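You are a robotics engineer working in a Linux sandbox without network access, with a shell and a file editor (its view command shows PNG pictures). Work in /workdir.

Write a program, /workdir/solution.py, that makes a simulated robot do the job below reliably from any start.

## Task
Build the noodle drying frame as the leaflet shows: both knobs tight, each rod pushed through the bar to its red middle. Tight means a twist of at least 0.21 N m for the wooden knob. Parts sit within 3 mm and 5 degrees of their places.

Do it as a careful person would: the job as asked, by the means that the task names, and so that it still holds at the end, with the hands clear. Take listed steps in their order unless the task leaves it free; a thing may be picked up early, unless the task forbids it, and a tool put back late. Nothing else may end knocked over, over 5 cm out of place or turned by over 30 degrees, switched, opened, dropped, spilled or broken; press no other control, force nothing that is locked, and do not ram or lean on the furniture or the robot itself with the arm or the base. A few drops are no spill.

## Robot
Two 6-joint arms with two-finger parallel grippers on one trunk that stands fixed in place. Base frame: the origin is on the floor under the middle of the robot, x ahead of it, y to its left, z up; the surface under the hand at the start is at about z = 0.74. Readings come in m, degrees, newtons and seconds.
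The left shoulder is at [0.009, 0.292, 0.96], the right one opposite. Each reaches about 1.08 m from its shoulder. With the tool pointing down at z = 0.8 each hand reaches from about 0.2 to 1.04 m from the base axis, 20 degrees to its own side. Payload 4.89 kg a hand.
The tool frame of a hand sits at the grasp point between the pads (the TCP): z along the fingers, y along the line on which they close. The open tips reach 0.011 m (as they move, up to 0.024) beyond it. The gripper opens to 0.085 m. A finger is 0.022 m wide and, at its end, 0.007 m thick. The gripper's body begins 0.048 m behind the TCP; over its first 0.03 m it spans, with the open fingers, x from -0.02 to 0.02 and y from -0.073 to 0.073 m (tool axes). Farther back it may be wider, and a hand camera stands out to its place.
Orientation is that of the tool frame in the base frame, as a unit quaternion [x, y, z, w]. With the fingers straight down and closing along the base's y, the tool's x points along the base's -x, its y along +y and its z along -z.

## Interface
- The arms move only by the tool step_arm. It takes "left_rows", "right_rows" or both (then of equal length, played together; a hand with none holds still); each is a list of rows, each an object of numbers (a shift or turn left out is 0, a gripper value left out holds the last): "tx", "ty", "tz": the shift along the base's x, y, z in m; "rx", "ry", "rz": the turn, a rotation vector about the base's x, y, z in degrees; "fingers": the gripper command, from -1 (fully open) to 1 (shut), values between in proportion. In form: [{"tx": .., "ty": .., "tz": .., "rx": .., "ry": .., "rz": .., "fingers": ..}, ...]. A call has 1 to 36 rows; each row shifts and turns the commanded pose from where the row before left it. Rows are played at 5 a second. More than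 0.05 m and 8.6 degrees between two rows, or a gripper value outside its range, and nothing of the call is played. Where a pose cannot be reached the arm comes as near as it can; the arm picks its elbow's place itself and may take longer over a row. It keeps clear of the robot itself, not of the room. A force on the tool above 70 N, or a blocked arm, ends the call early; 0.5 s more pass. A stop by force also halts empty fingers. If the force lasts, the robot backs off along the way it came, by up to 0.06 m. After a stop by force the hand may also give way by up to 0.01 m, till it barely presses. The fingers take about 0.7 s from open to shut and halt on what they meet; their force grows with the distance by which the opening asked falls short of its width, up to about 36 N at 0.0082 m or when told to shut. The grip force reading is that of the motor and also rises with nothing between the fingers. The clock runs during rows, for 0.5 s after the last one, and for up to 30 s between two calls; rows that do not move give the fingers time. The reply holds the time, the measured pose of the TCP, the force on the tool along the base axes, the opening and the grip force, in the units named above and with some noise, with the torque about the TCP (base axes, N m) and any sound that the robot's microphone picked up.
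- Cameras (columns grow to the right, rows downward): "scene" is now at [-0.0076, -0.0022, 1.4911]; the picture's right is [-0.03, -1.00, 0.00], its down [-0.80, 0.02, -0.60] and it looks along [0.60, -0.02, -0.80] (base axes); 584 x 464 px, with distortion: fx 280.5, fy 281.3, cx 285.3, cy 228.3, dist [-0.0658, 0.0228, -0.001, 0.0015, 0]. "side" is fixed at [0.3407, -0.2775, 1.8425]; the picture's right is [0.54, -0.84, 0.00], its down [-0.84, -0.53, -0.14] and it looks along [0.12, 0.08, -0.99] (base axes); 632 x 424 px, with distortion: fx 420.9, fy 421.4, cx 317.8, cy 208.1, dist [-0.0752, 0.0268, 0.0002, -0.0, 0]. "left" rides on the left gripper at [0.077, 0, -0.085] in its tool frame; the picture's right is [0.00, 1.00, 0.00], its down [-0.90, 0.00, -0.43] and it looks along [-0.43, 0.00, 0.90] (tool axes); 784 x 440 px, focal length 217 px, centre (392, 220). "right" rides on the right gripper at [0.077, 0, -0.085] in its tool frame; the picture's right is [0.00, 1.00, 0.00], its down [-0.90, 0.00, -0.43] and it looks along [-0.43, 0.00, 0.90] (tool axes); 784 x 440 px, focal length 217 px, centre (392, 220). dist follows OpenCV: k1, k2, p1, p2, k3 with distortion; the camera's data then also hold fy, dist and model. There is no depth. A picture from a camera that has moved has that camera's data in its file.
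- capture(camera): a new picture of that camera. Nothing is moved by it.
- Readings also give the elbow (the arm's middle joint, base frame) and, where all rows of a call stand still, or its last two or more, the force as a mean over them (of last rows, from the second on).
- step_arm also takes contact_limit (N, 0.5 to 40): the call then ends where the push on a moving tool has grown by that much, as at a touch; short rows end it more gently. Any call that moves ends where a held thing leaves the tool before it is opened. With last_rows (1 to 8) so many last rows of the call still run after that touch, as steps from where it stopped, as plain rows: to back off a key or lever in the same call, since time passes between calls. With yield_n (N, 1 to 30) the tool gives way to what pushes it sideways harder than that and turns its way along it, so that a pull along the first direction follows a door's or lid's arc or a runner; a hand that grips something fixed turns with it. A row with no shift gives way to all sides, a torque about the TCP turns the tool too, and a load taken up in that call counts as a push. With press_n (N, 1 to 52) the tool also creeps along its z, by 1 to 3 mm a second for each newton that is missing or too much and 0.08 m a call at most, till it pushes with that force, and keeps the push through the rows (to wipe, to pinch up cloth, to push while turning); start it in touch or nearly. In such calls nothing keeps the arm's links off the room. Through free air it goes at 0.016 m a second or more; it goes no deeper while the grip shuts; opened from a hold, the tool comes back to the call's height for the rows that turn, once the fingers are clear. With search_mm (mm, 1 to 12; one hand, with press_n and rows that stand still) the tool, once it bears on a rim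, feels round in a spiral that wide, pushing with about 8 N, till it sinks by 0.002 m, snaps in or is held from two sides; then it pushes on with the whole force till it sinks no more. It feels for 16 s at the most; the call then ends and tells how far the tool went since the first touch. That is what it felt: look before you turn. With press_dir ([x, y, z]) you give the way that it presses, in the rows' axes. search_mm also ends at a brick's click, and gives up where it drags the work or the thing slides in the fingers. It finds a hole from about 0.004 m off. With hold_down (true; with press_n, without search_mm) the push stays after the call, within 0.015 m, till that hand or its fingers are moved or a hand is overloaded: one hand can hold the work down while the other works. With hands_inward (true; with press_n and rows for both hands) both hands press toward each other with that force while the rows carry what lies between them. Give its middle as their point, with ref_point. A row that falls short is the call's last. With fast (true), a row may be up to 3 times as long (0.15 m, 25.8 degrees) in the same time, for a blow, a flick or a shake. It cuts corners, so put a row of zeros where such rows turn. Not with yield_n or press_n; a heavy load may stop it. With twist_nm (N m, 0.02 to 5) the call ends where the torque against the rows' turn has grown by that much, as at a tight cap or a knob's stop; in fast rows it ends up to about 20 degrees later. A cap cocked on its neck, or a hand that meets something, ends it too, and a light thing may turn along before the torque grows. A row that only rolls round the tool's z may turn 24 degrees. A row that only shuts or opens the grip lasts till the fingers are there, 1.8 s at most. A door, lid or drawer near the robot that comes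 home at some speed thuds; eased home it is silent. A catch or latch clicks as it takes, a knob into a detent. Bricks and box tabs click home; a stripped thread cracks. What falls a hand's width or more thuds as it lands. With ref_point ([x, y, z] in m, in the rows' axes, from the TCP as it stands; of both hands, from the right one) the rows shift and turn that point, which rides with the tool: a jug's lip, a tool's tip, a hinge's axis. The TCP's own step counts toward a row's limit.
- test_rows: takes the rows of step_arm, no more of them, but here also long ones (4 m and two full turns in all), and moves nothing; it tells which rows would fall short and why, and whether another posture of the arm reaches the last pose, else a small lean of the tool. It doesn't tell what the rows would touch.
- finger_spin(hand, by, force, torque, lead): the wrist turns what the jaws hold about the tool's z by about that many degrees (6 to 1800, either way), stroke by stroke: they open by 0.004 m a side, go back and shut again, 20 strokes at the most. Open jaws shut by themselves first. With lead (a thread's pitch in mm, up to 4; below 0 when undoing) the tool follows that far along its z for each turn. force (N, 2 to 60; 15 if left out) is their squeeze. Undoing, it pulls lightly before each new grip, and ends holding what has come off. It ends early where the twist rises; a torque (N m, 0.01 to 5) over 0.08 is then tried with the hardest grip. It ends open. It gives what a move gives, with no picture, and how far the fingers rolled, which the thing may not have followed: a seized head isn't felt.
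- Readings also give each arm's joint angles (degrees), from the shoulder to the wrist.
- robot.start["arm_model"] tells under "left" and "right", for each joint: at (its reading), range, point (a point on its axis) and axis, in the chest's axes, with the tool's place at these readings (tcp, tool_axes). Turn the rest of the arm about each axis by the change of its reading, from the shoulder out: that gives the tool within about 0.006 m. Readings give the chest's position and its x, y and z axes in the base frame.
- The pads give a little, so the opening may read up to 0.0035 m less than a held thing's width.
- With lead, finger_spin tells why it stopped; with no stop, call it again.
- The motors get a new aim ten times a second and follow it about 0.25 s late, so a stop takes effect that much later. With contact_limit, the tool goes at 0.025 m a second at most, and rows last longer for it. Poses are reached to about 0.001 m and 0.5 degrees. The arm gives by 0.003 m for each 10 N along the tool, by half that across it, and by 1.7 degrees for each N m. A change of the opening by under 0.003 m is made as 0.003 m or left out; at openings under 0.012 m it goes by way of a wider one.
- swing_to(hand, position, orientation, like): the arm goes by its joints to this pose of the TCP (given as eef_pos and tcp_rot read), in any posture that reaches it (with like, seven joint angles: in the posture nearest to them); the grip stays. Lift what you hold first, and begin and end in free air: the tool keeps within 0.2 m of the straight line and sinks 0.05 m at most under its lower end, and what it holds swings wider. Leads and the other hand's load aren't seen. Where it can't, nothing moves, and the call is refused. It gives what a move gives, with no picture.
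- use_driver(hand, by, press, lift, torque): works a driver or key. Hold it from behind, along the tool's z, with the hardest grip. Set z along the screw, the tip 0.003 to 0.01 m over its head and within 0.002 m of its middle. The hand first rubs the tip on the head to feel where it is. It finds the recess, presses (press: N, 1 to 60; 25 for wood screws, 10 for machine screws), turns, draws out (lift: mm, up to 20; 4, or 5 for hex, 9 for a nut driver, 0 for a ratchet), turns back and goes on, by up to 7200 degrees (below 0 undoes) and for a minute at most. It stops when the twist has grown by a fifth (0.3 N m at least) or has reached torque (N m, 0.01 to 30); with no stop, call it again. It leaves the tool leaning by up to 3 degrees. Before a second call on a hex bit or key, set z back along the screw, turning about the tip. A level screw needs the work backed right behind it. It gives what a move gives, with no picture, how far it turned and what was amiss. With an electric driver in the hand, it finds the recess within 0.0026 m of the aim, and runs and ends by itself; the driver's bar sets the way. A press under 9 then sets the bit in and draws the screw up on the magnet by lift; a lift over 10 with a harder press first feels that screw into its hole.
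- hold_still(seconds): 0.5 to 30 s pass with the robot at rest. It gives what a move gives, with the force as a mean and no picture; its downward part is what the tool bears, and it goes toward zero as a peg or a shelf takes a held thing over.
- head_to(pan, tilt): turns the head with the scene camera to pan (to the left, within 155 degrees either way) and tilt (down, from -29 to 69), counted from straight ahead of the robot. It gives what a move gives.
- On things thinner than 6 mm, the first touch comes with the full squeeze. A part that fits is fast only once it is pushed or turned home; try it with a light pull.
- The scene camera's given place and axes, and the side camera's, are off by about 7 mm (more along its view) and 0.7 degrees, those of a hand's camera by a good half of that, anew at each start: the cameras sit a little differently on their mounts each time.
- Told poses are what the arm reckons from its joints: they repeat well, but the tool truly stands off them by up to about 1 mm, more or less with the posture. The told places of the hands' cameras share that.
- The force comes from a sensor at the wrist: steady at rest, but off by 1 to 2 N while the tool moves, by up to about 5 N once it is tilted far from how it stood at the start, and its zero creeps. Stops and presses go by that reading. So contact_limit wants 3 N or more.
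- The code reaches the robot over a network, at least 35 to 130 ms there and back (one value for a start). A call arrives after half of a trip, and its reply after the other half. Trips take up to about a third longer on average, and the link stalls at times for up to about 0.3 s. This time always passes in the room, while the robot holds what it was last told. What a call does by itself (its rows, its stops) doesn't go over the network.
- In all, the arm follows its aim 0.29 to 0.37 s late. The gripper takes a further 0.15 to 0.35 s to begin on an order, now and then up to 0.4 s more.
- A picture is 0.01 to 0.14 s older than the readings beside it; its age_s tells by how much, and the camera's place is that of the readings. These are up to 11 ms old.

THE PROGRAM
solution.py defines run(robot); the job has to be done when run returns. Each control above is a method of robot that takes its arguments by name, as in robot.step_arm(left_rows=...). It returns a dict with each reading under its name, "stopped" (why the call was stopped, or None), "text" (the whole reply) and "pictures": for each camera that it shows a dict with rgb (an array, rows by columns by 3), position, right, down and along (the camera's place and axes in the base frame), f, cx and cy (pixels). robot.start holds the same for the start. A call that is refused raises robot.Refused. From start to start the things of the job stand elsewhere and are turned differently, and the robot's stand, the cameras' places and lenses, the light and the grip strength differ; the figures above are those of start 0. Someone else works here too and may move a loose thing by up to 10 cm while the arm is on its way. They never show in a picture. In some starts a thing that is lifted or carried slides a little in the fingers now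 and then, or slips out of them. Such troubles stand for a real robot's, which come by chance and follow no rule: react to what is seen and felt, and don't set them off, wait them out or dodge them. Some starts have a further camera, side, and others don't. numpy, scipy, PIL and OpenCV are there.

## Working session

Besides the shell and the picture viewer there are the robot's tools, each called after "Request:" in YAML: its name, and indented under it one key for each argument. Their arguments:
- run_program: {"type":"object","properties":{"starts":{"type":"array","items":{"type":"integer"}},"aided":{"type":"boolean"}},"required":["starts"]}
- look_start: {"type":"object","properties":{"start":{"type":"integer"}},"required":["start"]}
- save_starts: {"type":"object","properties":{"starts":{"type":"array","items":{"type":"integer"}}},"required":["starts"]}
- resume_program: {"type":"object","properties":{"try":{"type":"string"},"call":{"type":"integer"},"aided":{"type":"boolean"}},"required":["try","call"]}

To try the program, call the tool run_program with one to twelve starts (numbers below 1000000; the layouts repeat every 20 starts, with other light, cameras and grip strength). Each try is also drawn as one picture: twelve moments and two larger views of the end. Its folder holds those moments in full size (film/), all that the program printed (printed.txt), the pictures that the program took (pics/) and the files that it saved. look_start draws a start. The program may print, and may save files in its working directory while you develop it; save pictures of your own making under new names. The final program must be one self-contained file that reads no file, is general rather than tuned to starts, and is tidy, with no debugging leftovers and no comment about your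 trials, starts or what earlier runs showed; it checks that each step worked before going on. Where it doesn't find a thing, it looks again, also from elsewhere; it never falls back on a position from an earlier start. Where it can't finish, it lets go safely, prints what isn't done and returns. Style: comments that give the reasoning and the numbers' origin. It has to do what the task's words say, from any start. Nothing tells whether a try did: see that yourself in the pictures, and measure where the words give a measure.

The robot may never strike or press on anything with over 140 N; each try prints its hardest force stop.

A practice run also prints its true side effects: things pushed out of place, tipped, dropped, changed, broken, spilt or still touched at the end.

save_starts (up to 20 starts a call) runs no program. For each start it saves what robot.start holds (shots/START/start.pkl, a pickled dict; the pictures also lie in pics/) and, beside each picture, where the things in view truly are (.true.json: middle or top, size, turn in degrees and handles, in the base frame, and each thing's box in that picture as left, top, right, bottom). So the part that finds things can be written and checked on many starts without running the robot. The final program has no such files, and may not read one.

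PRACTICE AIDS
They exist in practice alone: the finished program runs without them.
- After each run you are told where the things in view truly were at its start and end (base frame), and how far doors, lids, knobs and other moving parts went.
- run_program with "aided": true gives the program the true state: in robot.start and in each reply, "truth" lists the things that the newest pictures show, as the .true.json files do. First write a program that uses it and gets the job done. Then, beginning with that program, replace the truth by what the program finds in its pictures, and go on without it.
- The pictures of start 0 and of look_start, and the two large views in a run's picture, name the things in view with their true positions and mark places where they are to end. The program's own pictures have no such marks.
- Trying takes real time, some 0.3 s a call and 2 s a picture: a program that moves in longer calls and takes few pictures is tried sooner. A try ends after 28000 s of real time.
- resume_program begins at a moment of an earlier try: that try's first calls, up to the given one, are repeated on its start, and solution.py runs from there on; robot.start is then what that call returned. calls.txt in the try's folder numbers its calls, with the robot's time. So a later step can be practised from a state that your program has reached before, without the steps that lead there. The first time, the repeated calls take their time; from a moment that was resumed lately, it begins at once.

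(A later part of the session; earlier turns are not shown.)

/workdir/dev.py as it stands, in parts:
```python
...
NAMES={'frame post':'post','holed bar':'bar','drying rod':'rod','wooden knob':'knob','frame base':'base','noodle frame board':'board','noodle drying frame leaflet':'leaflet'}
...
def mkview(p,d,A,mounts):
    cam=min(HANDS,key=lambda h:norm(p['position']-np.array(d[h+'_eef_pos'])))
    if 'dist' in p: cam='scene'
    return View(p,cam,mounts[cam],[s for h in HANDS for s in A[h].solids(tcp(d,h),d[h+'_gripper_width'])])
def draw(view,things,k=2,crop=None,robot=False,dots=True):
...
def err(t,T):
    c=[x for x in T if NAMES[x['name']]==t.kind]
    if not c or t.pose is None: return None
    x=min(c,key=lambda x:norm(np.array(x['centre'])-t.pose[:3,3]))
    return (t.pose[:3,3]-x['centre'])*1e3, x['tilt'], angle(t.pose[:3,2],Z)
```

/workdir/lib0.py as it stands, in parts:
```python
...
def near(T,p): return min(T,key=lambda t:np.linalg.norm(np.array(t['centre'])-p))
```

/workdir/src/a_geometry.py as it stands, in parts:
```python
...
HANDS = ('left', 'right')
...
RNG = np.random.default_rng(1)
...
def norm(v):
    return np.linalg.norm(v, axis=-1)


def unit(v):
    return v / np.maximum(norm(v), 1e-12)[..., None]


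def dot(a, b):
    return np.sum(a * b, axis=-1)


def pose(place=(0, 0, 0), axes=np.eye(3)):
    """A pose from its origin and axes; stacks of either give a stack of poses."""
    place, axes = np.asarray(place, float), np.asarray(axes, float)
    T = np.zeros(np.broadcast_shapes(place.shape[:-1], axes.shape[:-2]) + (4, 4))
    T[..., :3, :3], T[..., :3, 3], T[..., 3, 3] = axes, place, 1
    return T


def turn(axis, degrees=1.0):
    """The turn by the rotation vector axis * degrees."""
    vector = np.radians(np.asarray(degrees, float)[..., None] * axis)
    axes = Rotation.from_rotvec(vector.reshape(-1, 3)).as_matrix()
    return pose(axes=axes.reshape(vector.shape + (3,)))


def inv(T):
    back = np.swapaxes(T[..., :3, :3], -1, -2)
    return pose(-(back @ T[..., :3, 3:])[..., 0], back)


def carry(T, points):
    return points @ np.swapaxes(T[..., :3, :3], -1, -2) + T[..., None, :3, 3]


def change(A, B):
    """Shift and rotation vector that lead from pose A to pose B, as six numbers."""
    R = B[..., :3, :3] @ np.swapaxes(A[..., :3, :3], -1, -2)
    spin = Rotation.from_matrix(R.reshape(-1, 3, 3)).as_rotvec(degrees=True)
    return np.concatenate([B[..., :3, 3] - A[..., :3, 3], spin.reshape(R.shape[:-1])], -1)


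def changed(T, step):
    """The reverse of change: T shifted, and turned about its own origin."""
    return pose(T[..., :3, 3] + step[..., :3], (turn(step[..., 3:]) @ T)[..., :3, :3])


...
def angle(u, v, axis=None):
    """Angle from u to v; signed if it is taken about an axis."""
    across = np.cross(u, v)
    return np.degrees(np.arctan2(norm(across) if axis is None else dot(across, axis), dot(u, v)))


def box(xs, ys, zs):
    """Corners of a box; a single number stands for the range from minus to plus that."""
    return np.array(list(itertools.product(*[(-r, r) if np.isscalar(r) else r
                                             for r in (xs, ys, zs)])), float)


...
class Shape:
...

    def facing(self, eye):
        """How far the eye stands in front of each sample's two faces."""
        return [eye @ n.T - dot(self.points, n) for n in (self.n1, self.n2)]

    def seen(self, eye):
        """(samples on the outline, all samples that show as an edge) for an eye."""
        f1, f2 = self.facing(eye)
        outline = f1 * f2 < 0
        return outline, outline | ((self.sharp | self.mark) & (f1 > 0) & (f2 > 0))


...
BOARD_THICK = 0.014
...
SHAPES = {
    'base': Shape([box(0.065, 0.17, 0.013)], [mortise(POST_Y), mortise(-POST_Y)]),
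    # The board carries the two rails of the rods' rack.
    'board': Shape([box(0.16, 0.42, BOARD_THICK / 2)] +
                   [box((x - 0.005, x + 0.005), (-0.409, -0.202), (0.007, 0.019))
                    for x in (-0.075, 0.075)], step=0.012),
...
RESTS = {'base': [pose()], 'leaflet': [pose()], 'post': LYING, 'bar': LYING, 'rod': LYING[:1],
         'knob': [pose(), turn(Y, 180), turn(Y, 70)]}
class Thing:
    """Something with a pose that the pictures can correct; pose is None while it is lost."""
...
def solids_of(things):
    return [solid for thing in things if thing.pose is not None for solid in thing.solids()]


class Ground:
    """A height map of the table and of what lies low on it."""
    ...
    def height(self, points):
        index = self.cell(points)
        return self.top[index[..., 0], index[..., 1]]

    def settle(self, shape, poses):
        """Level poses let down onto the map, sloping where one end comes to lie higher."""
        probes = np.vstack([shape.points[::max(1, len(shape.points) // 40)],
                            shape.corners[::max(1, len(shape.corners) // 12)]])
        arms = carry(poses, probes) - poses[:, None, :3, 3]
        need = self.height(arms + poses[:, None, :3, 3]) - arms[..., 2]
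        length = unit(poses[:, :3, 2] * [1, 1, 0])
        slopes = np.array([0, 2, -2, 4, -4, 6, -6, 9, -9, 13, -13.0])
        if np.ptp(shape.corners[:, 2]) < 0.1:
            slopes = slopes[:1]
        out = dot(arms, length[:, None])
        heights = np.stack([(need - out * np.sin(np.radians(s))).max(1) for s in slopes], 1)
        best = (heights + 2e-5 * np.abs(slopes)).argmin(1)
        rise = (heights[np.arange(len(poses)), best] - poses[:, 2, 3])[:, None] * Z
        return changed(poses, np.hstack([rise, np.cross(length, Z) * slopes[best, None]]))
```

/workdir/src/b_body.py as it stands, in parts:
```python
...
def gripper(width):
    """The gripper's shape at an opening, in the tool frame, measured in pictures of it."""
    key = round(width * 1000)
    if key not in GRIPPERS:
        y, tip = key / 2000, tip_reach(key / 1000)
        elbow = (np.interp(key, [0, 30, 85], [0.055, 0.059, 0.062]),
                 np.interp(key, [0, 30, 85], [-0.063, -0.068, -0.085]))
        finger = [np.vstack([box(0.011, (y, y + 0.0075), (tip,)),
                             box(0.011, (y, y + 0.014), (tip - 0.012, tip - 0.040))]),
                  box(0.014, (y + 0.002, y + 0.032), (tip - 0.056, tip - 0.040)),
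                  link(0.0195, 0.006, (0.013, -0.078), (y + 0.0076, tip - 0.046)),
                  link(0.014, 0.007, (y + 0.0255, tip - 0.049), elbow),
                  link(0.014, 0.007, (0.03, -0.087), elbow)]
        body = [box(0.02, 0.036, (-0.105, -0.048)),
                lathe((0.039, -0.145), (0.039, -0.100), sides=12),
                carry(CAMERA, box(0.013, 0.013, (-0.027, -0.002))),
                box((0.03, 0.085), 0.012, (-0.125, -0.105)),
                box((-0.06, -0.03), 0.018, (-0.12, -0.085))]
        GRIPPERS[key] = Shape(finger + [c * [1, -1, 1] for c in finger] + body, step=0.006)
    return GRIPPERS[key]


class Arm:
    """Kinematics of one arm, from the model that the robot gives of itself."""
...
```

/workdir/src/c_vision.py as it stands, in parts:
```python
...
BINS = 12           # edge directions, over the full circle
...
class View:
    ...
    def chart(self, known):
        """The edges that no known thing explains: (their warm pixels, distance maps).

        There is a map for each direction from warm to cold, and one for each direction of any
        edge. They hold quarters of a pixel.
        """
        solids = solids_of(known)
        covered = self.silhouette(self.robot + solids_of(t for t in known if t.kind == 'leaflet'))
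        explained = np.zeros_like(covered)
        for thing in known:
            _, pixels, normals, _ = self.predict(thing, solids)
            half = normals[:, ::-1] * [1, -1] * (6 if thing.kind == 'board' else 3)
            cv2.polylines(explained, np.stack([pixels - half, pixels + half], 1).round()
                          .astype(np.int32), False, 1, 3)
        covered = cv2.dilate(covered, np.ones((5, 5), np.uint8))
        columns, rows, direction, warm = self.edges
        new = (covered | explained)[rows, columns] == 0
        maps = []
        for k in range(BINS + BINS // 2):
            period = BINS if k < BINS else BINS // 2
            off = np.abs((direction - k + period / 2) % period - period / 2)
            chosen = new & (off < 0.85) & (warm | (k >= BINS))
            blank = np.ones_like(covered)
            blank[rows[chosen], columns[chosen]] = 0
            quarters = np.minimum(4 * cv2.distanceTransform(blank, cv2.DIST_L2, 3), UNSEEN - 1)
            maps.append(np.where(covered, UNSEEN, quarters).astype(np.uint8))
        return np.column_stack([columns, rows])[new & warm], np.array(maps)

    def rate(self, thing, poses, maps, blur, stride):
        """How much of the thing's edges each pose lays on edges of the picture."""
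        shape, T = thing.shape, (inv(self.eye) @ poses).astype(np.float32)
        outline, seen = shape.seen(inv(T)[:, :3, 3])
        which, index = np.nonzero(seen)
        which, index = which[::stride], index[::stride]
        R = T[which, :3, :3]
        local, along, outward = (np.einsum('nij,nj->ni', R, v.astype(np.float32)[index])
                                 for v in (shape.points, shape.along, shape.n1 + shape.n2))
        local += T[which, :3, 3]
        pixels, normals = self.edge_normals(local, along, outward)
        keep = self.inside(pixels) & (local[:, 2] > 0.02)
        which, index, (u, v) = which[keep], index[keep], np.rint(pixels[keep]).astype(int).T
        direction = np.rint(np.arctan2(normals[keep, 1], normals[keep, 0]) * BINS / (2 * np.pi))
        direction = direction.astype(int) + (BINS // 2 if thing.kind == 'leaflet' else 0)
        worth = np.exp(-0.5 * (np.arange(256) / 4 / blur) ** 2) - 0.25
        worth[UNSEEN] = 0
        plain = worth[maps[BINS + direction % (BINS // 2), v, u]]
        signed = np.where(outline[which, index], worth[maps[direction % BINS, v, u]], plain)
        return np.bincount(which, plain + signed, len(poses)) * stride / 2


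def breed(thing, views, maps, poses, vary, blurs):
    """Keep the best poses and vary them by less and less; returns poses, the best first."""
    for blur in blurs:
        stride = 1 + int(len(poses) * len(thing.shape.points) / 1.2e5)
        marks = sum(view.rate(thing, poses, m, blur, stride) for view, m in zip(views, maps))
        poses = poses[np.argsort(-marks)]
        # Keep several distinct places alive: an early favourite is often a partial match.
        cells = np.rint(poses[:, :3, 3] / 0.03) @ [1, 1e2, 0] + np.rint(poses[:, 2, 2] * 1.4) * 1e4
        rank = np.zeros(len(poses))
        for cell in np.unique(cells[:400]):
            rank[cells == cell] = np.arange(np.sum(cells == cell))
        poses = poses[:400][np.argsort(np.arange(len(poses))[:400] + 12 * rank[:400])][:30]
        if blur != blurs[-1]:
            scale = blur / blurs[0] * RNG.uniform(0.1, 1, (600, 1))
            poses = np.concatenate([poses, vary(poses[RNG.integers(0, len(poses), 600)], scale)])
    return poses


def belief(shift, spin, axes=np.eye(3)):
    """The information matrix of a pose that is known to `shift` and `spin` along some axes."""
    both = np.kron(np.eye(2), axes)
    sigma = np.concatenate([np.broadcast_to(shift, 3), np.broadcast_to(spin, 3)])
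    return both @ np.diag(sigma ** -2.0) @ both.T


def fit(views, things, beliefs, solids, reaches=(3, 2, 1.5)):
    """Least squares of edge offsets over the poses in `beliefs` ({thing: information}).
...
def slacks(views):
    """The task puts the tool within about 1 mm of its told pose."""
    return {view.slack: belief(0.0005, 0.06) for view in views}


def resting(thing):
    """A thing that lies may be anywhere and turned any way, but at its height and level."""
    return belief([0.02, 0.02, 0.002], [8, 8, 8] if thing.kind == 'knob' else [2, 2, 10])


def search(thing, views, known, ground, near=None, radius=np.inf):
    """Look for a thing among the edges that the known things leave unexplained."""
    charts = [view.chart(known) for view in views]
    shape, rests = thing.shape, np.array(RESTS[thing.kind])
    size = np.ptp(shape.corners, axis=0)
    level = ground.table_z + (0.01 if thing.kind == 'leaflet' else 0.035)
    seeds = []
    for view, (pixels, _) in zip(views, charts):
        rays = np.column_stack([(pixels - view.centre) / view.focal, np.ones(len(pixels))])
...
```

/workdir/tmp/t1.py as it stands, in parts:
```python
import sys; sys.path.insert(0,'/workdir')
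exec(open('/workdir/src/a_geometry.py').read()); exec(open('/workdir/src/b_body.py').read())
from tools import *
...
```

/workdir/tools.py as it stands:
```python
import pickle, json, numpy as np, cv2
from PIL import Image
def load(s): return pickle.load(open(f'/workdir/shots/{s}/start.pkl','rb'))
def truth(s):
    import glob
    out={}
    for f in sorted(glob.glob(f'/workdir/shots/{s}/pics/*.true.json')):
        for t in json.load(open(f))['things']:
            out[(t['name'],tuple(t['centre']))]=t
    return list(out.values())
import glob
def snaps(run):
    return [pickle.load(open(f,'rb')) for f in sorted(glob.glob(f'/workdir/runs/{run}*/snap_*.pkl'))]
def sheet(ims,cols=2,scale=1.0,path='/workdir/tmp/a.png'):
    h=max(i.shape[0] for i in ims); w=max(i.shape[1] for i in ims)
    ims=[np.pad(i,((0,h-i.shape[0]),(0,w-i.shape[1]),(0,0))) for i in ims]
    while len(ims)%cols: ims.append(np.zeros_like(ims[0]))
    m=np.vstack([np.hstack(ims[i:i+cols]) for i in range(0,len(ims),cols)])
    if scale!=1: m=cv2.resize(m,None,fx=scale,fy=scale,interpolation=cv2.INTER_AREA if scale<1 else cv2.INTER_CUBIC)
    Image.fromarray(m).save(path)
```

View /workdir/tmp/a.png

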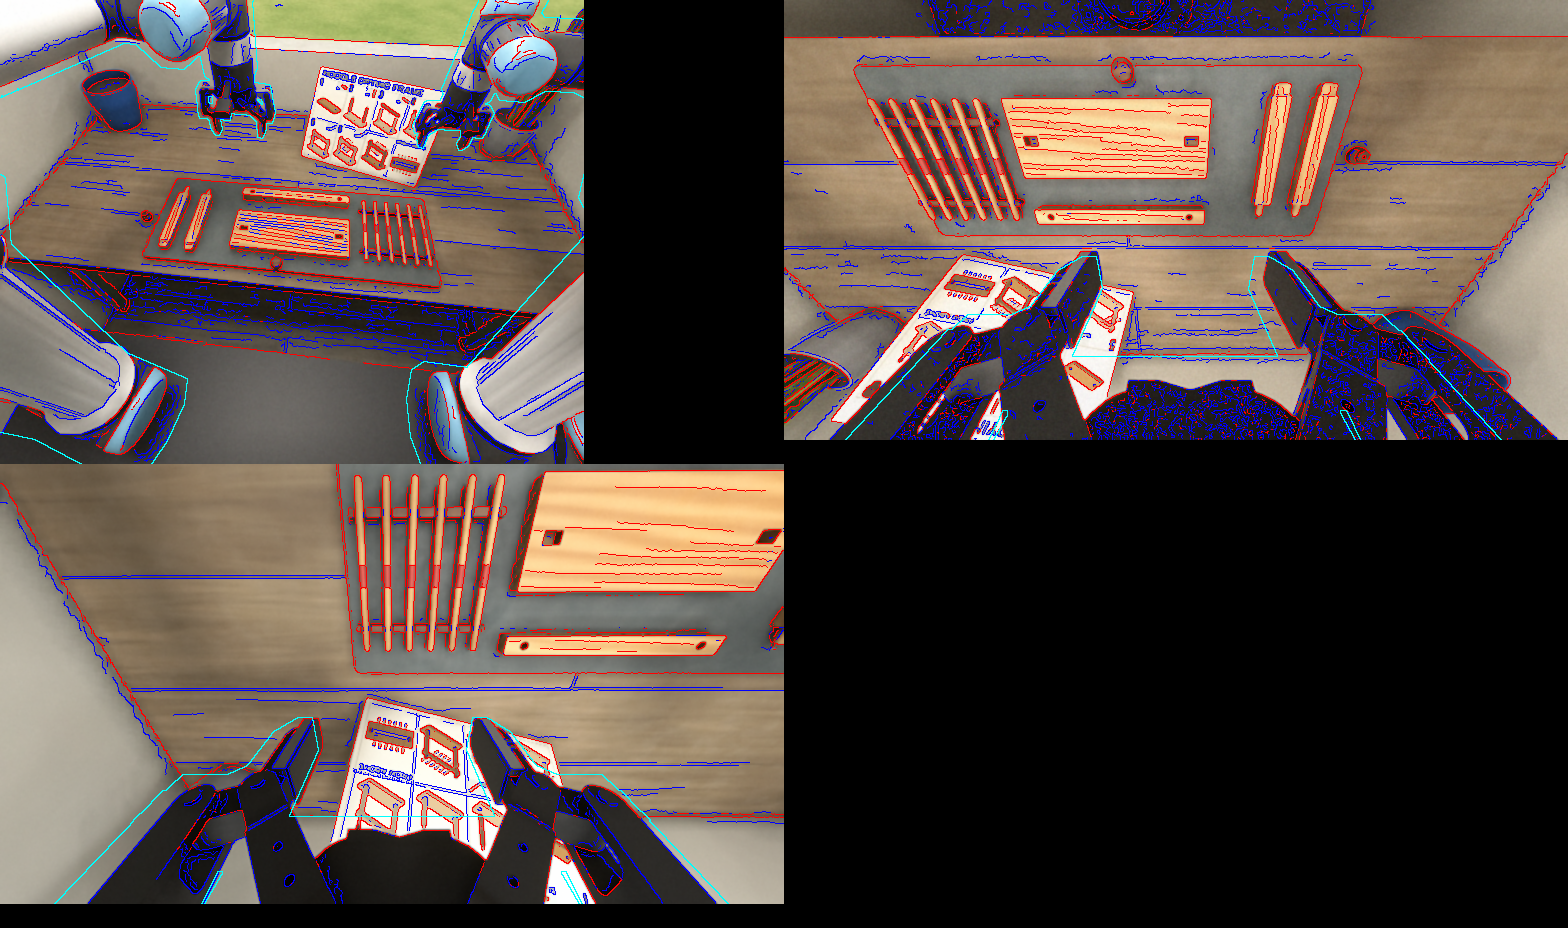

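```bash
cd /workdir && python3 - <<'E'
import re
s=open('src/c_vision.py').read()
a=s.index('def breed('); b=s.index('def belief(')
s=s[:a]+'''def breed(thing, views, maps, poses, vary, blurs):
    """Keep the best poses and vary them by less and less; returns poses, the best first."""
    for k, blur in enumerate(blurs):
        if k:
            scale = blur / blurs[0] * RNG.uniform(0.1, 1, (500, 1))
            poses = np.concatenate([poses, vary(poses[RNG.integers(0, len(poses), 500)], scale)])
        stride = 1 + len(thing.shape.points) // (120 if k == 0 else 300)
        marks = sum(view.rate(thing, poses, m, blur, stride) for view, m in zip(views, maps))
        poses = poses[np.argsort(-marks)[:500]]
        # An early favourite is often a partial match, so a pose drops back for each better
        # one that is much like it.
        alike = (norm(poses[:, None, :3, 3] - poses[:, :3, 3]) < 0.02) & \\
            (poses[:, :3, 2] @ poses[:, :3, 2].T > 0.9)
        poses = poses[np.argsort(np.arange(len(poses)) + 60 * np.tril(alike, -1).sum(1))[:24]]
    return poses


'''+s[b:]
a=s.index('def search(')
s=s[:a]+'''def guesses(thing, views, seeds, ground, count):
    """Resting poses that each lay a point of the thing's outline on a warm edge pixel."""
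    rows = []
    for view, (pixels, normals) in zip(views, seeds):
        rays, beside = (np.column_stack([(p - view.centre) / view.focal, np.ones(len(p))])
                        @ view.eye[:3, :3].T for p in (pixels, pixels + normals[:, ::-1] * [-1, 1]))
        rows.append(np.hstack([np.tile(view.eye[:3, 3], (len(rays), 1)), rays,
                               np.cross(beside, rays) * [1, 1, 0]])[rays[:, 2] < -0.2])
    rows = np.vstack(rows)
    if not len(rows):
        return np.zeros((0, 4, 4))
    eye, ray, outward = np.split(rows[RNG.integers(0, len(rows), count)], 3, 1)
    shape, rests = thing.shape, np.array(RESTS[thing.kind])
    poses = rests[RNG.integers(0, len(rests), count)]
    index = RNG.choice(np.flatnonzero(~shape.mark), count)
    normal = dot(poses[:, :3, :3], unit(shape.n1 + shape.n2)[index, None]) * [1, 1, 0]
    flip = 180 if thing.kind == 'leaflet' else 0        # it alone is colder than the table
    poses = turn(Z, angle(normal, outward, Z) + flip + RNG.normal(0, 3, count)) @ poses
    spot = dot(poses[:, :3, :3], shape.points[index, None])
    poses[:, 2, 3] = ground.table_z + BOARD_THICK - carry(poses, shape.corners)[..., 2].min(1)
    for _ in range(2):
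        level = (poses[:, 2, 3] + spot[:, 2])[:, None]
        poses[:, :3, 3] = eye + ray * (level - eye[:, 2:]) / ray[:, 2:] - spot
        poses = ground.settle(shape, poses)
    x, y = poses[:, :2, 3].T
    return poses[(norm(normal) > 0.3) & (x > 0.18) & (x < 1.1) & (np.abs(y) < 0.8)]


def search(thing, views, known, ground, near=None, radius=np.inf):
    """Put a thing where it best explains the edges that the known things leave over."""
    seeds, maps = zip(*[view.chart(known) for view in views])
    size = np.ptp(thing.shape.corners, axis=0)
    poses = guesses(thing, views, seeds, ground, 8000)
    if near is not None:
        poses = np.concatenate([near[None], poses[norm(poses[:, :2, 3] - near[:2, 3]) < radius]])
    if not len(poses):
        thing.match = thing.shown = 0
        return

    def vary(parents, scale):
        step = RNG.normal(size=(len(parents), 6)) * scale
        step *= [0.01, 0.01, 0, 0, 0, 40 if thing.kind == 'knob' else 6]
        lengthwise = parents[:, :3, size.argmax()] * [1, 1, 0]
        step[:, :3] += lengthwise * RNG.normal(size=scale.shape) * scale * size.max() / 6
        if thing.kind == 'post':        # end for end, or on its other side, it looks much the same
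            other = np.array([pose([0, 0, -0.018]) @ turn(X, 180), turn(Z, 90)] + 10 * [pose()])
            parents = parents @ other[RNG.integers(0, len(other), len(parents))]
        return ground.settle(thing.shape, changed(parents, step))

    tried = []
    for T in breed(thing, views, maps, poses, vary, (7, 5, 4, 3, 2, 1.5)):
        if len(tried) < 3 and all(norm(T[:3, 3] - t[:3, 3]) > 0.005 or
                                  angle(T[:3, 2], t[:3, 2]) > 30 for *_, t in tried):
            thing.pose = T
            fit(views, [thing], {thing: resting(thing)}, lambda: solids_of(known + [thing]))
            mark = sum(view.rate(thing, thing.pose[None], m, 1.2, 1)[0]
                       for view, m in zip(views, maps))
            tried.append((mark, thing.match, thing.shown, thing.pose))
    thing.mark, thing.match, thing.shown, thing.pose = max(tried, key=lambda t: t[0])

'''
s=s.replace('''        return np.column_stack([columns, rows])[new & warm], np.array(maps)
''','''        heading = direction * 2 * np.pi / BINS
        seeds = np.column_stack([columns, rows, np.cos(heading), np.sin(heading)])[new & warm]
        return (seeds[:, :2], seeds[:, 2:]), np.array(maps)
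''')
open('src/c_vision.py','w').write(s)
s=open('src/a_geometry.py').read()
a=s.index('    def settle(')
s=s[:a]+'''    def settle(self, shape, poses):
        """Poses let down onto the map; a long part slopes if one end comes to lie higher."""
        slopes, length = np.zeros(1), unit(poses[:, :3, 2] * [1, 1, 0])
        if shape in (SHAPES['post'], SHAPES['bar'], SHAPES['rod']):
            slopes = np.array([0, 2, -2, 4, -4, 6, -6, 9, -9, 13, -13.0])
            level = np.cross(Z, length) * np.degrees(np.arcsin(poses[:, 2, 2:3].clip(-1, 1)))
            poses = changed(poses, np.hstack([0 * level, level]))
        probes = np.vstack([shape.points[::1 + len(shape.points) // 40],
                            shape.corners[::1 + len(shape.corners) // 12]])
        arms = carry(poses, probes) - poses[:, None, :3, 3]
        need = self.height(arms + poses[:, None, :3, 3]) - arms[..., 2]
        out = dot(arms, length[:, None])
        heights = np.stack([(need - out * np.sin(np.radians(s))).max(1) for s in slopes], 1)
        best = (heights + 2e-5 * np.abs(slopes)).argmin(1)
        rise = (heights[np.arange(len(poses)), best] - poses[:, 2, 3])[:, None] * Z
        return changed(poses, np.hstack([rise, np.cross(length, Z) * slopes[best, None]]))

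'''
open('src/a_geometry.py','w').write(s)
s=open('src/b_body.py').read()
s=s.replace("body = [box(0.02, 0.036, (-0.105, -0.048)),","body = [np.vstack([box(0.02, 0.036, (-0.105, -0.054)), box(0.008, 0.02, (-0.048,))]),")
open('src/b_body.py','w').write(s)
E
cat > tmp/t2.py <<'E'
exec(open('/workdir/dev.py').read())
for s in range(20):
  st=load(s); A={h:Arm(st,h) for h in HANDS}; T=truth(s)
  mounts={c:Thing(T=pose()) for c in ('left','right','scene')}
  V=[mkview(st['pictures'][c],st,A,mounts) for c in ('scene','left','right')]
  print(s,end=' ')
  for v in V:
    b=Thing('base'); t0=time.time(); search(b,[v],[],Ground(.754,[])); print(v.camera,err(b,T)[0].round(0),'%.2f %d %d %.1fs'%(b.match,b.shown,b.mark,time.time()-t0),end=' | ')
  print()
E
python3 tmp/t2.py
```

```text
0 scene [-5. 14. -0.] 0.95 334 207 0.8s | left [ 1. -3.  3.] 1.00 256 160 0.7s | right [194.  -7.   0.] 0.27 218 60 1.0s | 
1 scene [-8.  4. -1.] 0.94 334 201 1.2s | left [5. 0. 1.] 1.00 260 171 1.2s | right [-2.  3.  0.] 0.62 121 125 1.1s | 
2 scene [-1. -9.  2.] 0.90 334 203 1.0s | left [-1.  4.  2.] 1.00 256 156 0.7s | right [ 2. -4. -0.] 0.91 130 172 0.7s | 
3 scene [-10.  -2.  -1.] 0.79 334 149 0.6s | left [-1. -1. -0.] 0.76 136 173 0.7s | right [-1. -2. -3.] 0.96 292 190 0.7s | 
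4 scene [-4. -7. -1.] 0.96 334 203 0.8s | left [ 4.  2. -1.] 1.00 230 205 0.7s | right [-0.  1. -4.] 0.75 292 150 0.7s | 
5 scene [-6. -2. -1.] 0.91 334 205 0.9s | left [-0.  2.  0.] 1.00 230 194 0.9s | right [ 2. -1.  1.] 0.97 292 176 0.6s | 
6 scene [-3.  5. -1.] 0.94 334 204 1.0s | left [-7. -1.  3.] 1.00 256 164 0.9s | right [-4. -2. -1.] 0.97 219 238 0.7s | 
7 scene [ 4. -2. -2.] 0.95 334 193 0.6s | left [-8.  5.  3.] 1.00 256 164 0.7s | right [-5.  3. -0.] 0.95 259 163 0.6s | 
8 scene [ 1.  3. -2.] 0.92 334 196 0.8s | left [ 2. -3.  2.] 1.00 230 188 0.8s | right [-10.  -4.   0.] 0.59 112 120 1.0s | 
9 scene [-1.  3. -2.] 0.91 334 194 0.6s | left [-1.  1. -2.] 0.98 262 192 1.0s | right [-3.  4. -1.] 0.93 271 164 0.7s | 
10 scene [-17.   4.   0.] 0.94 334 211 0.9s | left [ 1. -1.  3.] 0.86 256 129 1.0s | right [-4. -4.  0.] 0.90 292 186 1.0s | 
11 scene [-7.  2.  3.] 0.93 334 196 0.6s | left [-2. -0. -2.] 0.92 292 187 0.7s | right [ 5.  3. -1.] 0.96 292 187 0.8s | 
12 scene [ 1. -4. -2.] 0.97 334 207 0.8s | left [ 1. -1.  2.] 1.00 256 163 0.6s | right [ 576. -441.    0.] 0.27 199 47 0.8s | 
13 scene [-7. -7.  1.] 0.87 334 202 0.8s | left [0. 1. 0.] 1.00 230 180 0.6s | right [-2. -2. -1.] 0.96 292 196 1.0s | 
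14 scene [10. -7.  2.] 0.92 334 194 0.7s | left [-1. -2.  4.] 0.84 230 150 0.7s | right [-1.  4.  4.] 0.95 292 182 0.9s | 
15 scene [ 4.  6. -1.] 0.88 334 208 0.6s | left [ 1. -3.  0.] 0.99 119 154 0.9s | right [ 6. -3. -0.] 0.78 70 113 0.7s | 
16 scene [-2.  5. -1.] 0.92 334 203 0.9s | left [4. 3. 2.] 1.00 256 150 1.0s | right [-1. -1.  1.] 0.86 158 103 0.6s | 
17 scene [-10.  -9.   2.] 0.89 334 207 0.7s | left [116. -52.  -1.] 0.48 292 108 0.8s | right [ 5. -2. -2.] 0.93 292 181 0.9s | 
18 scene [-7. -9.  1.] 0.91 334 195 0.6s | left [ 3.  2. -0.] 1.00 162 249 0.7s | right [-3. -1.  5.] 0.95 292 175 0.6s | 
19 scene [3. 3. 0.] 0.90 334 201 0.6s | left [ 5. -2. -3.] 0.82 230 151 0.6s | right [-2.  3. -0.] 0.93 292 187 0.8s | 
```

```bash
cd /workdir && python3 - <<'E'
s=open('src/c_vision.py').read()
s=s.replace('''        outline, seen = shape.seen(inv(T)[:, :3, 3])
        which, index = np.nonzero(seen)
        which, index = which[::stride], index[::stride]
''','''        outline, seen = shape.seen(inv(T)[:, :3, 3], stride)
        which, index = np.nonzero(seen)
''').replace("v.astype(np.float32)[index])","v[::stride].astype(np.float32)[index])")
open('src/c_vision.py','w').write(s)
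s=open('src/a_geometry.py').read()
s=s.replace('''    def facing(self, eye):''','''    def facing(self, eye, stride=1):''').replace("return [eye @ n.T - dot(self.points, n) for n in (self.n1, self.n2)]","return [eye @ n[::stride].T - dot(self.points, n)[::stride] for n in (self.n1, self.n2)]")
s=s.replace("def seen(self, eye):","def seen(self, eye, stride=1):").replace("f1, f2 = self.facing(eye)","f1, f2 = self.facing(eye, stride)").replace("((self.sharp | self.mark) & (f1","((self.sharp | self.mark)[::stride] & (f1")
open('src/a_geometry.py','w').write(s)
E
cat >> dev.py <<'E'
def true_things(T):
    out=[]
    for x in T:
        k=NAMES[x['name']]; c=np.array(x['centre'])
        if k in('base','leaflet'): R=turn(Z,x['yaw']+90)
        elif k=='board': R=pose(); c=c*[1,1,0]+[0,0,.747]
        elif k=='bar': R=turn(Z,x['yaw']+90)@turn(X,90)
        elif k=='knob': R=turn(Z,x['yaw'])@turn(X,x['tilt'])
        else: R=turn(Z,x['yaw']+90)@turn(Y,x['tilt'])
        out.append(Thing(k,pose(c)@R))
    return out
E
cat > tmp/t3.py <<'E'
exec(open('/workdir/dev.py').read())
st=load(0); A={h:Arm(st,h) for h in HANDS}; T=truth(0)
mounts={c:Thing(T=pose()) for c in ('left','right','scene')}
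V=[mkview(p,d,A,mounts) for p,d in snaps('002')]+[mkview(st['pictures'][c],st,A,mounts) for c in ('left','right')]
th=true_things(T); use=[t for t in th if t.kind not in('leaflet',)]
S=lambda:solids_of(th)
B={m:belief(.004,.4) for m in mounts.values()}
t0=time.time()
fit(V,[t for t in th if t.kind in('base','board')],B,S,(12,8,5,3)); print(time.time()-t0)
fit(V,use,B|slacks(V)|{t:resting(t) for t in use},S); print(time.time()-t0)
for m in mounts.values(): print(change(pose(),m.pose)*[1e3,1e3,1e3,1,1,1])
for v in V: print(v.camera,(change(pose(),v.slack.pose)*[1e3,1e3,1e3,1,1,1]).round(2),round(v.halo,2))
for t in use: print(t.kind,err(t,T),t.match,t.shown)
pickle.dump(([ (v.slack.pose,v.halo) for v in V],{k:m.pose for k,m in mounts.items()},[t.pose for t in th]),open('/workdir/tmp/cal0.pkl','wb'))
sheet([draw(V[i],th,1,robot=True) for i in (0,2,4,5,6,7,10,12)],2,1)
E
python3 tmp/t3.py
```

```text
0.4700906276702881
2.5391292572021484
[-1.8456 -0.966   2.5319  0.2552  0.3515  0.1041]
[-1.1982 -0.6843 -7.2248 -0.0356  0.2332  0.2992]
[0. 0. 0. 0. 0. 0.]
right [ 0.12 -0.01 -0.08 -0.    0.02  0.01] -0.06
right [-0.04  0.04  0.08 -0.   -0.01  0.  ] -0.03
right [-0.01  0.02  0.03 -0.    0.   -0.  ] -0.0
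right [ 0.01 -0.04 -0.05  0.    0.   -0.  ] 0.0
right [-0.03  0.13  0.1  -0.   -0.    0.  ] -0.02
left [ 0.12 -0.04 -0.31 -0.   -0.01  0.02] -0.1
left [-0.02  0.2  -0.3   0.02  0.01  0.  ] -0.12
left [-0.16  0.1   0.26 -0.01 -0.01  0.02] -0.0
left [ 0.19 -0.08  0.03 -0.01  0.   -0.02] -0.0
left [-0.04 -0.14  0.16  0.01 -0.01 -0.03] -0.05
right [ 0.02 -0.12 -0.02 -0.01  0.01  0.02] -0.05
right [-0.15  0.03 -0.03  0.01 -0.02 -0.01] -0.06
right [-0.04 -0.1  -0.07  0.02 -0.01 -0.01] -0.04
left [-0.11 -0.03  0.17 -0.    0.01 -0.  ] -0.01
right [ 0.1   0.07  0.02 -0.01 -0.   -0.01] -0.11
post (array([-0.1006, -1.2105, -1.2574]), 90, np.float64(90.05172021130277)) 0.8858519010017255 652
post (array([-0.3065, -1.8069, -0.9506]), 90, np.float64(89.93584318817184)) 0.7667494502864018 922
bar (array([-0.056 , -2.0378,  0.1219]), 0, np.float64(89.95713947582452)) 0.8351112087094789 2437
rod (array([-0.1869, -2.0172,  0.1479]), 90, np.float64(89.97388124279824)) 0.8750251595300572 524
rod (array([-0.201, -1.964,  0.183]), 90, np.float64(89.96719909972583)) 0.8876893090420082 488
rod (array([-0.1856, -1.9147,  0.2124]), 90, np.float64(89.95320548552164)) 0.8853781516814593 463
rod (array([-0.1478, -1.9036,  0.2752]), 90, np.float64(89.96452826995542)) 0.904079752230863 436
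rod (array([-0.198 , -1.9433,  0.2101]), 90, np.float64(89.99673471903967)) 0.9204523423138786 408
rod (array([-0.2198, -1.9393,  0.0738]), 90, np.float64(89.85829010925335)) 0.9389722576249118 354
knob (array([-0.2835, -2.6736, -0.221 ]), 0, np.float64(4.942511317032575)) 0.9115675655915776 187
knob (array([-0.0436, -1.7659,  0.3156]), 0, np.float64(3.092533483827987)) 0.8083818382191881 642
base (array([-0.1368, -2.0148, -0.0309]), 0, np.float64(0.0866510239478485)) 0.8932636030023287 1503
board (array([-0.0515, -1.2243, -8.3752]), 0, np.float64(0.19002732835797942)) 0.7418071778703865 1077
```

View /workdir/tmp/a.png

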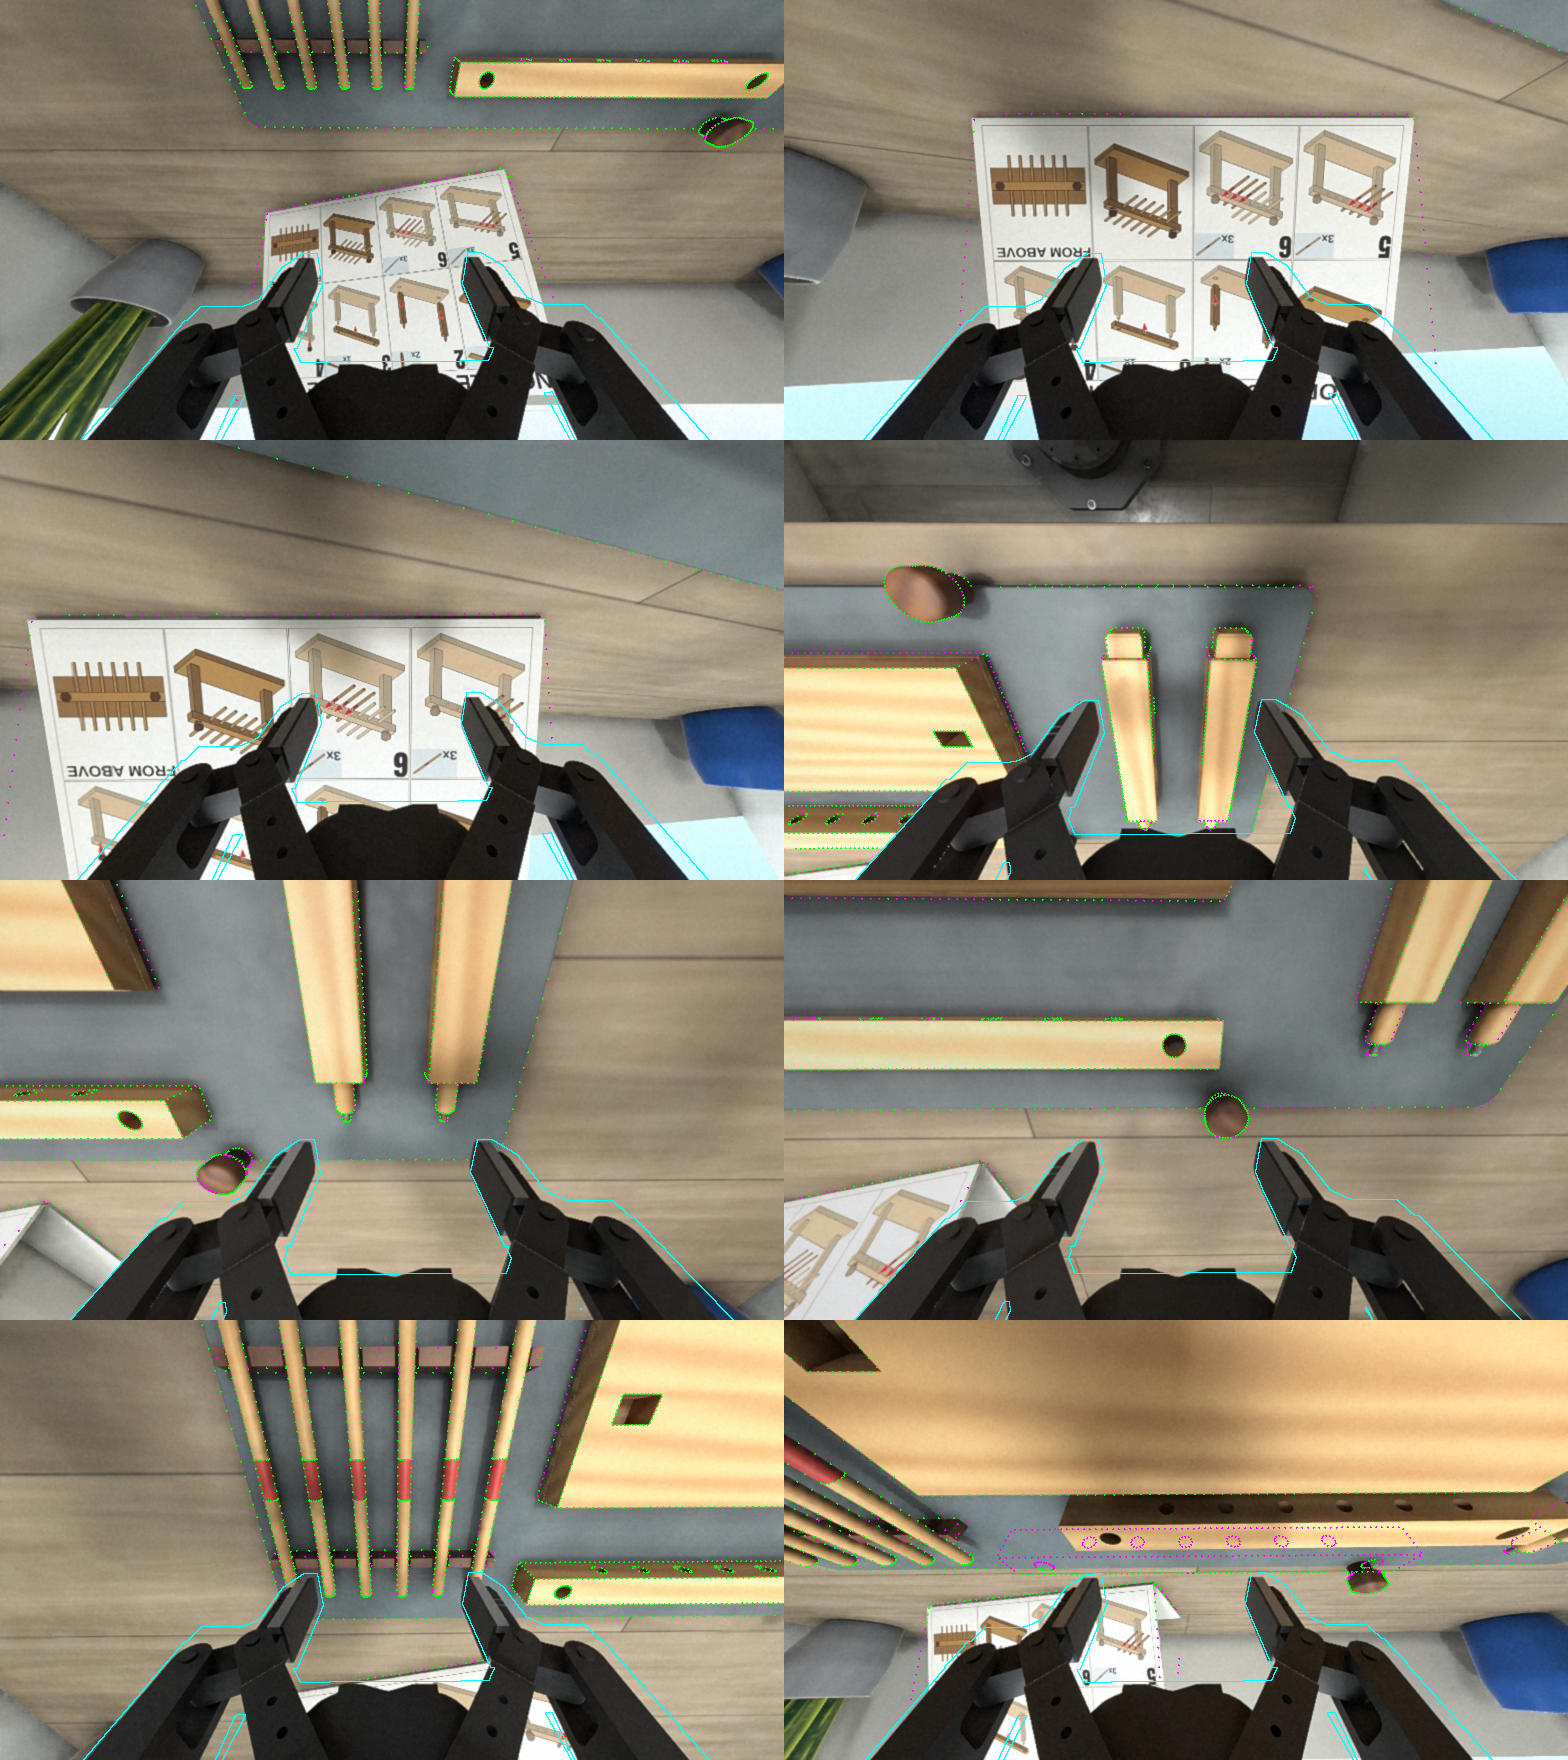

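```bash
cd /workdir && cat > tmp/t4.py <<'E'
exec(open('/workdir/dev.py').read())
st=load(7); A={h:Arm(st,h) for h in HANDS}; T=truth(7)
mounts={c:Thing(T=pose()) for c in ('left','right','scene')}
V=[mkview(p,d,A,mounts) for p,d in snaps('006')]+[mkview(st['pictures'][c],st,A,mounts) for c in ('left','right')]
th=true_things(T); use=[t for t in th if t.kind not in('leaflet',)]
S=lambda:solids_of(th)
B={m:belief(.004,.4) for m in mounts.values()}
fit(V,[t for t in th if t.kind in('base','board')],B,S,(12,8,5,3))
fit(V,use,B|slacks(V)|{t:resting(t) for t in use},S,(3,3,2,1.5))
for m in mounts.values(): print(change(pose(),m.pose)*[1e3,1e3,1e3,1,1,1])
for v in V: print(v.camera,(change(pose(),v.slack.pose)*[1e3,1e3,1e3,1,1,1]).round(2),round(v.halo,2))
for t in use: print(t.kind,err(t,T),t.match,t.shown)
pickle.dump(([ (v.slack.pose,v.halo) for v in V],{k:m.pose for k,m in mounts.items()},[t.pose for t in th]),open('/workdir/tmp/cal7.pkl','wb'))
sheet([draw(V[i],th,1) for i in range(15)],3,.66)
E
python3 tmp/t4.py
```

```text
[-3.4253 -0.3232  3.9331 -0.9084 -0.1761 -0.0348]
[-1.9708  1.5129 -3.9824 -0.6072 -0.474   0.1142]
[0. 0. 0. 0. 0. 0.]
right [ 0.   -0.07  0.06  0.01  0.   -0.01] 0.01
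right [ 0.03 -0.12  0.04  0.01 -0.   -0.  ] 0.0
right [ 0.02 -0.05  0.05  0.01 -0.   -0.01] 0.0
right [ 0.02 -0.06  0.04  0.01  0.   -0.01] -0.0
right [ 0.02 -0.07  0.06  0.01  0.   -0.01] -0.01
right [-0.   -0.05  0.04  0.01 -0.   -0.01] 0.01
right [ 0.01 -0.06  0.03  0.01  0.   -0.01] 0.0
left [ 0.16  0.39 -0.32 -0.01 -0.02 -0.04] 0.06
left [ 0.24 -0.37 -0.32  0.02  0.01 -0.  ] -0.25
left [ 0.2  -0.13  0.02  0.01  0.01  0.01] -0.14
left [ 0.31 -0.2  -1.07  0.01 -0.02 -0.  ] -0.61
right [-0.12 -0.09 -0.32 -0.   -0.01  0.04] -0.04
right [-0.01  0.24 -0.32 -0.01 -0.02  0.01] -0.12
right [-0.07  0.16  0.17 -0.03  0.01  0.  ] 0.01
right [ 0.06  0.27 -0.05 -0.02  0.01  0.01] -0.14
left [-0.92  0.36  1.71 -0.02  0.02  0.03] -0.07
right [ 0.02 -0.08  0.21 -0.01  0.01 -0.01] -0.2
post (array([0.4858, 0.0014, 0.6647]), 90, np.float64(89.52852301709474)) 0.7515622489556555 1945
post (array([0.7586, 0.1899, 0.2812]), 90, np.float64(89.99357259981996)) 0.7785470805921053 2375
bar (array([ 0.8539, -0.675 ,  0.8952]), 0, np.float64(89.98359335920902)) 0.86286545109523 3695
rod (array([ 0.7142, -0.4356,  1.0411]), 90, np.float64(89.84878417321981)) 0.8142518836641152 594
rod (array([ 0.7405, -0.3955,  1.0173]), 90, np.float64(89.8537987663396)) 0.871585212235342 614
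rod (array([ 0.7365, -0.3843,  1.0233]), 90, np.float64(89.47399391349136)) 0.8914282626793033 610
rod (array([ 0.7627, -0.4887,  0.967 ]), 90, np.float64(89.79075687076204)) 0.9095076255672442 606
rod (array([ 0.734 , -0.4452,  1.1633]), 90, np.float64(89.6705841988812)) 0.913607603751573 596
rod (array([ 0.7597, -0.5014,  1.062 ]), 90, np.float64(89.91212385996991)) 0.8568879380056509 506
knob (array([ 1.2775, -0.3   ,  1.2775]), 180, np.float64(177.47795697175658)) 0.704803667901179 1214
knob (array([0.6289, 0.215 , 0.3806]), 0, np.float64(6.213028403530384)) 0.8445193763929723 659
base (array([ 0.6498, -0.6532,  1.0776]), 0, np.float64(0.07716542323471538)) 0.8833479447798296 2552
board (array([ 1.4153, -0.7951, -8.9098]), 0, np.float64(0.10852692055520986)) 0.7073056662744196 1766
```

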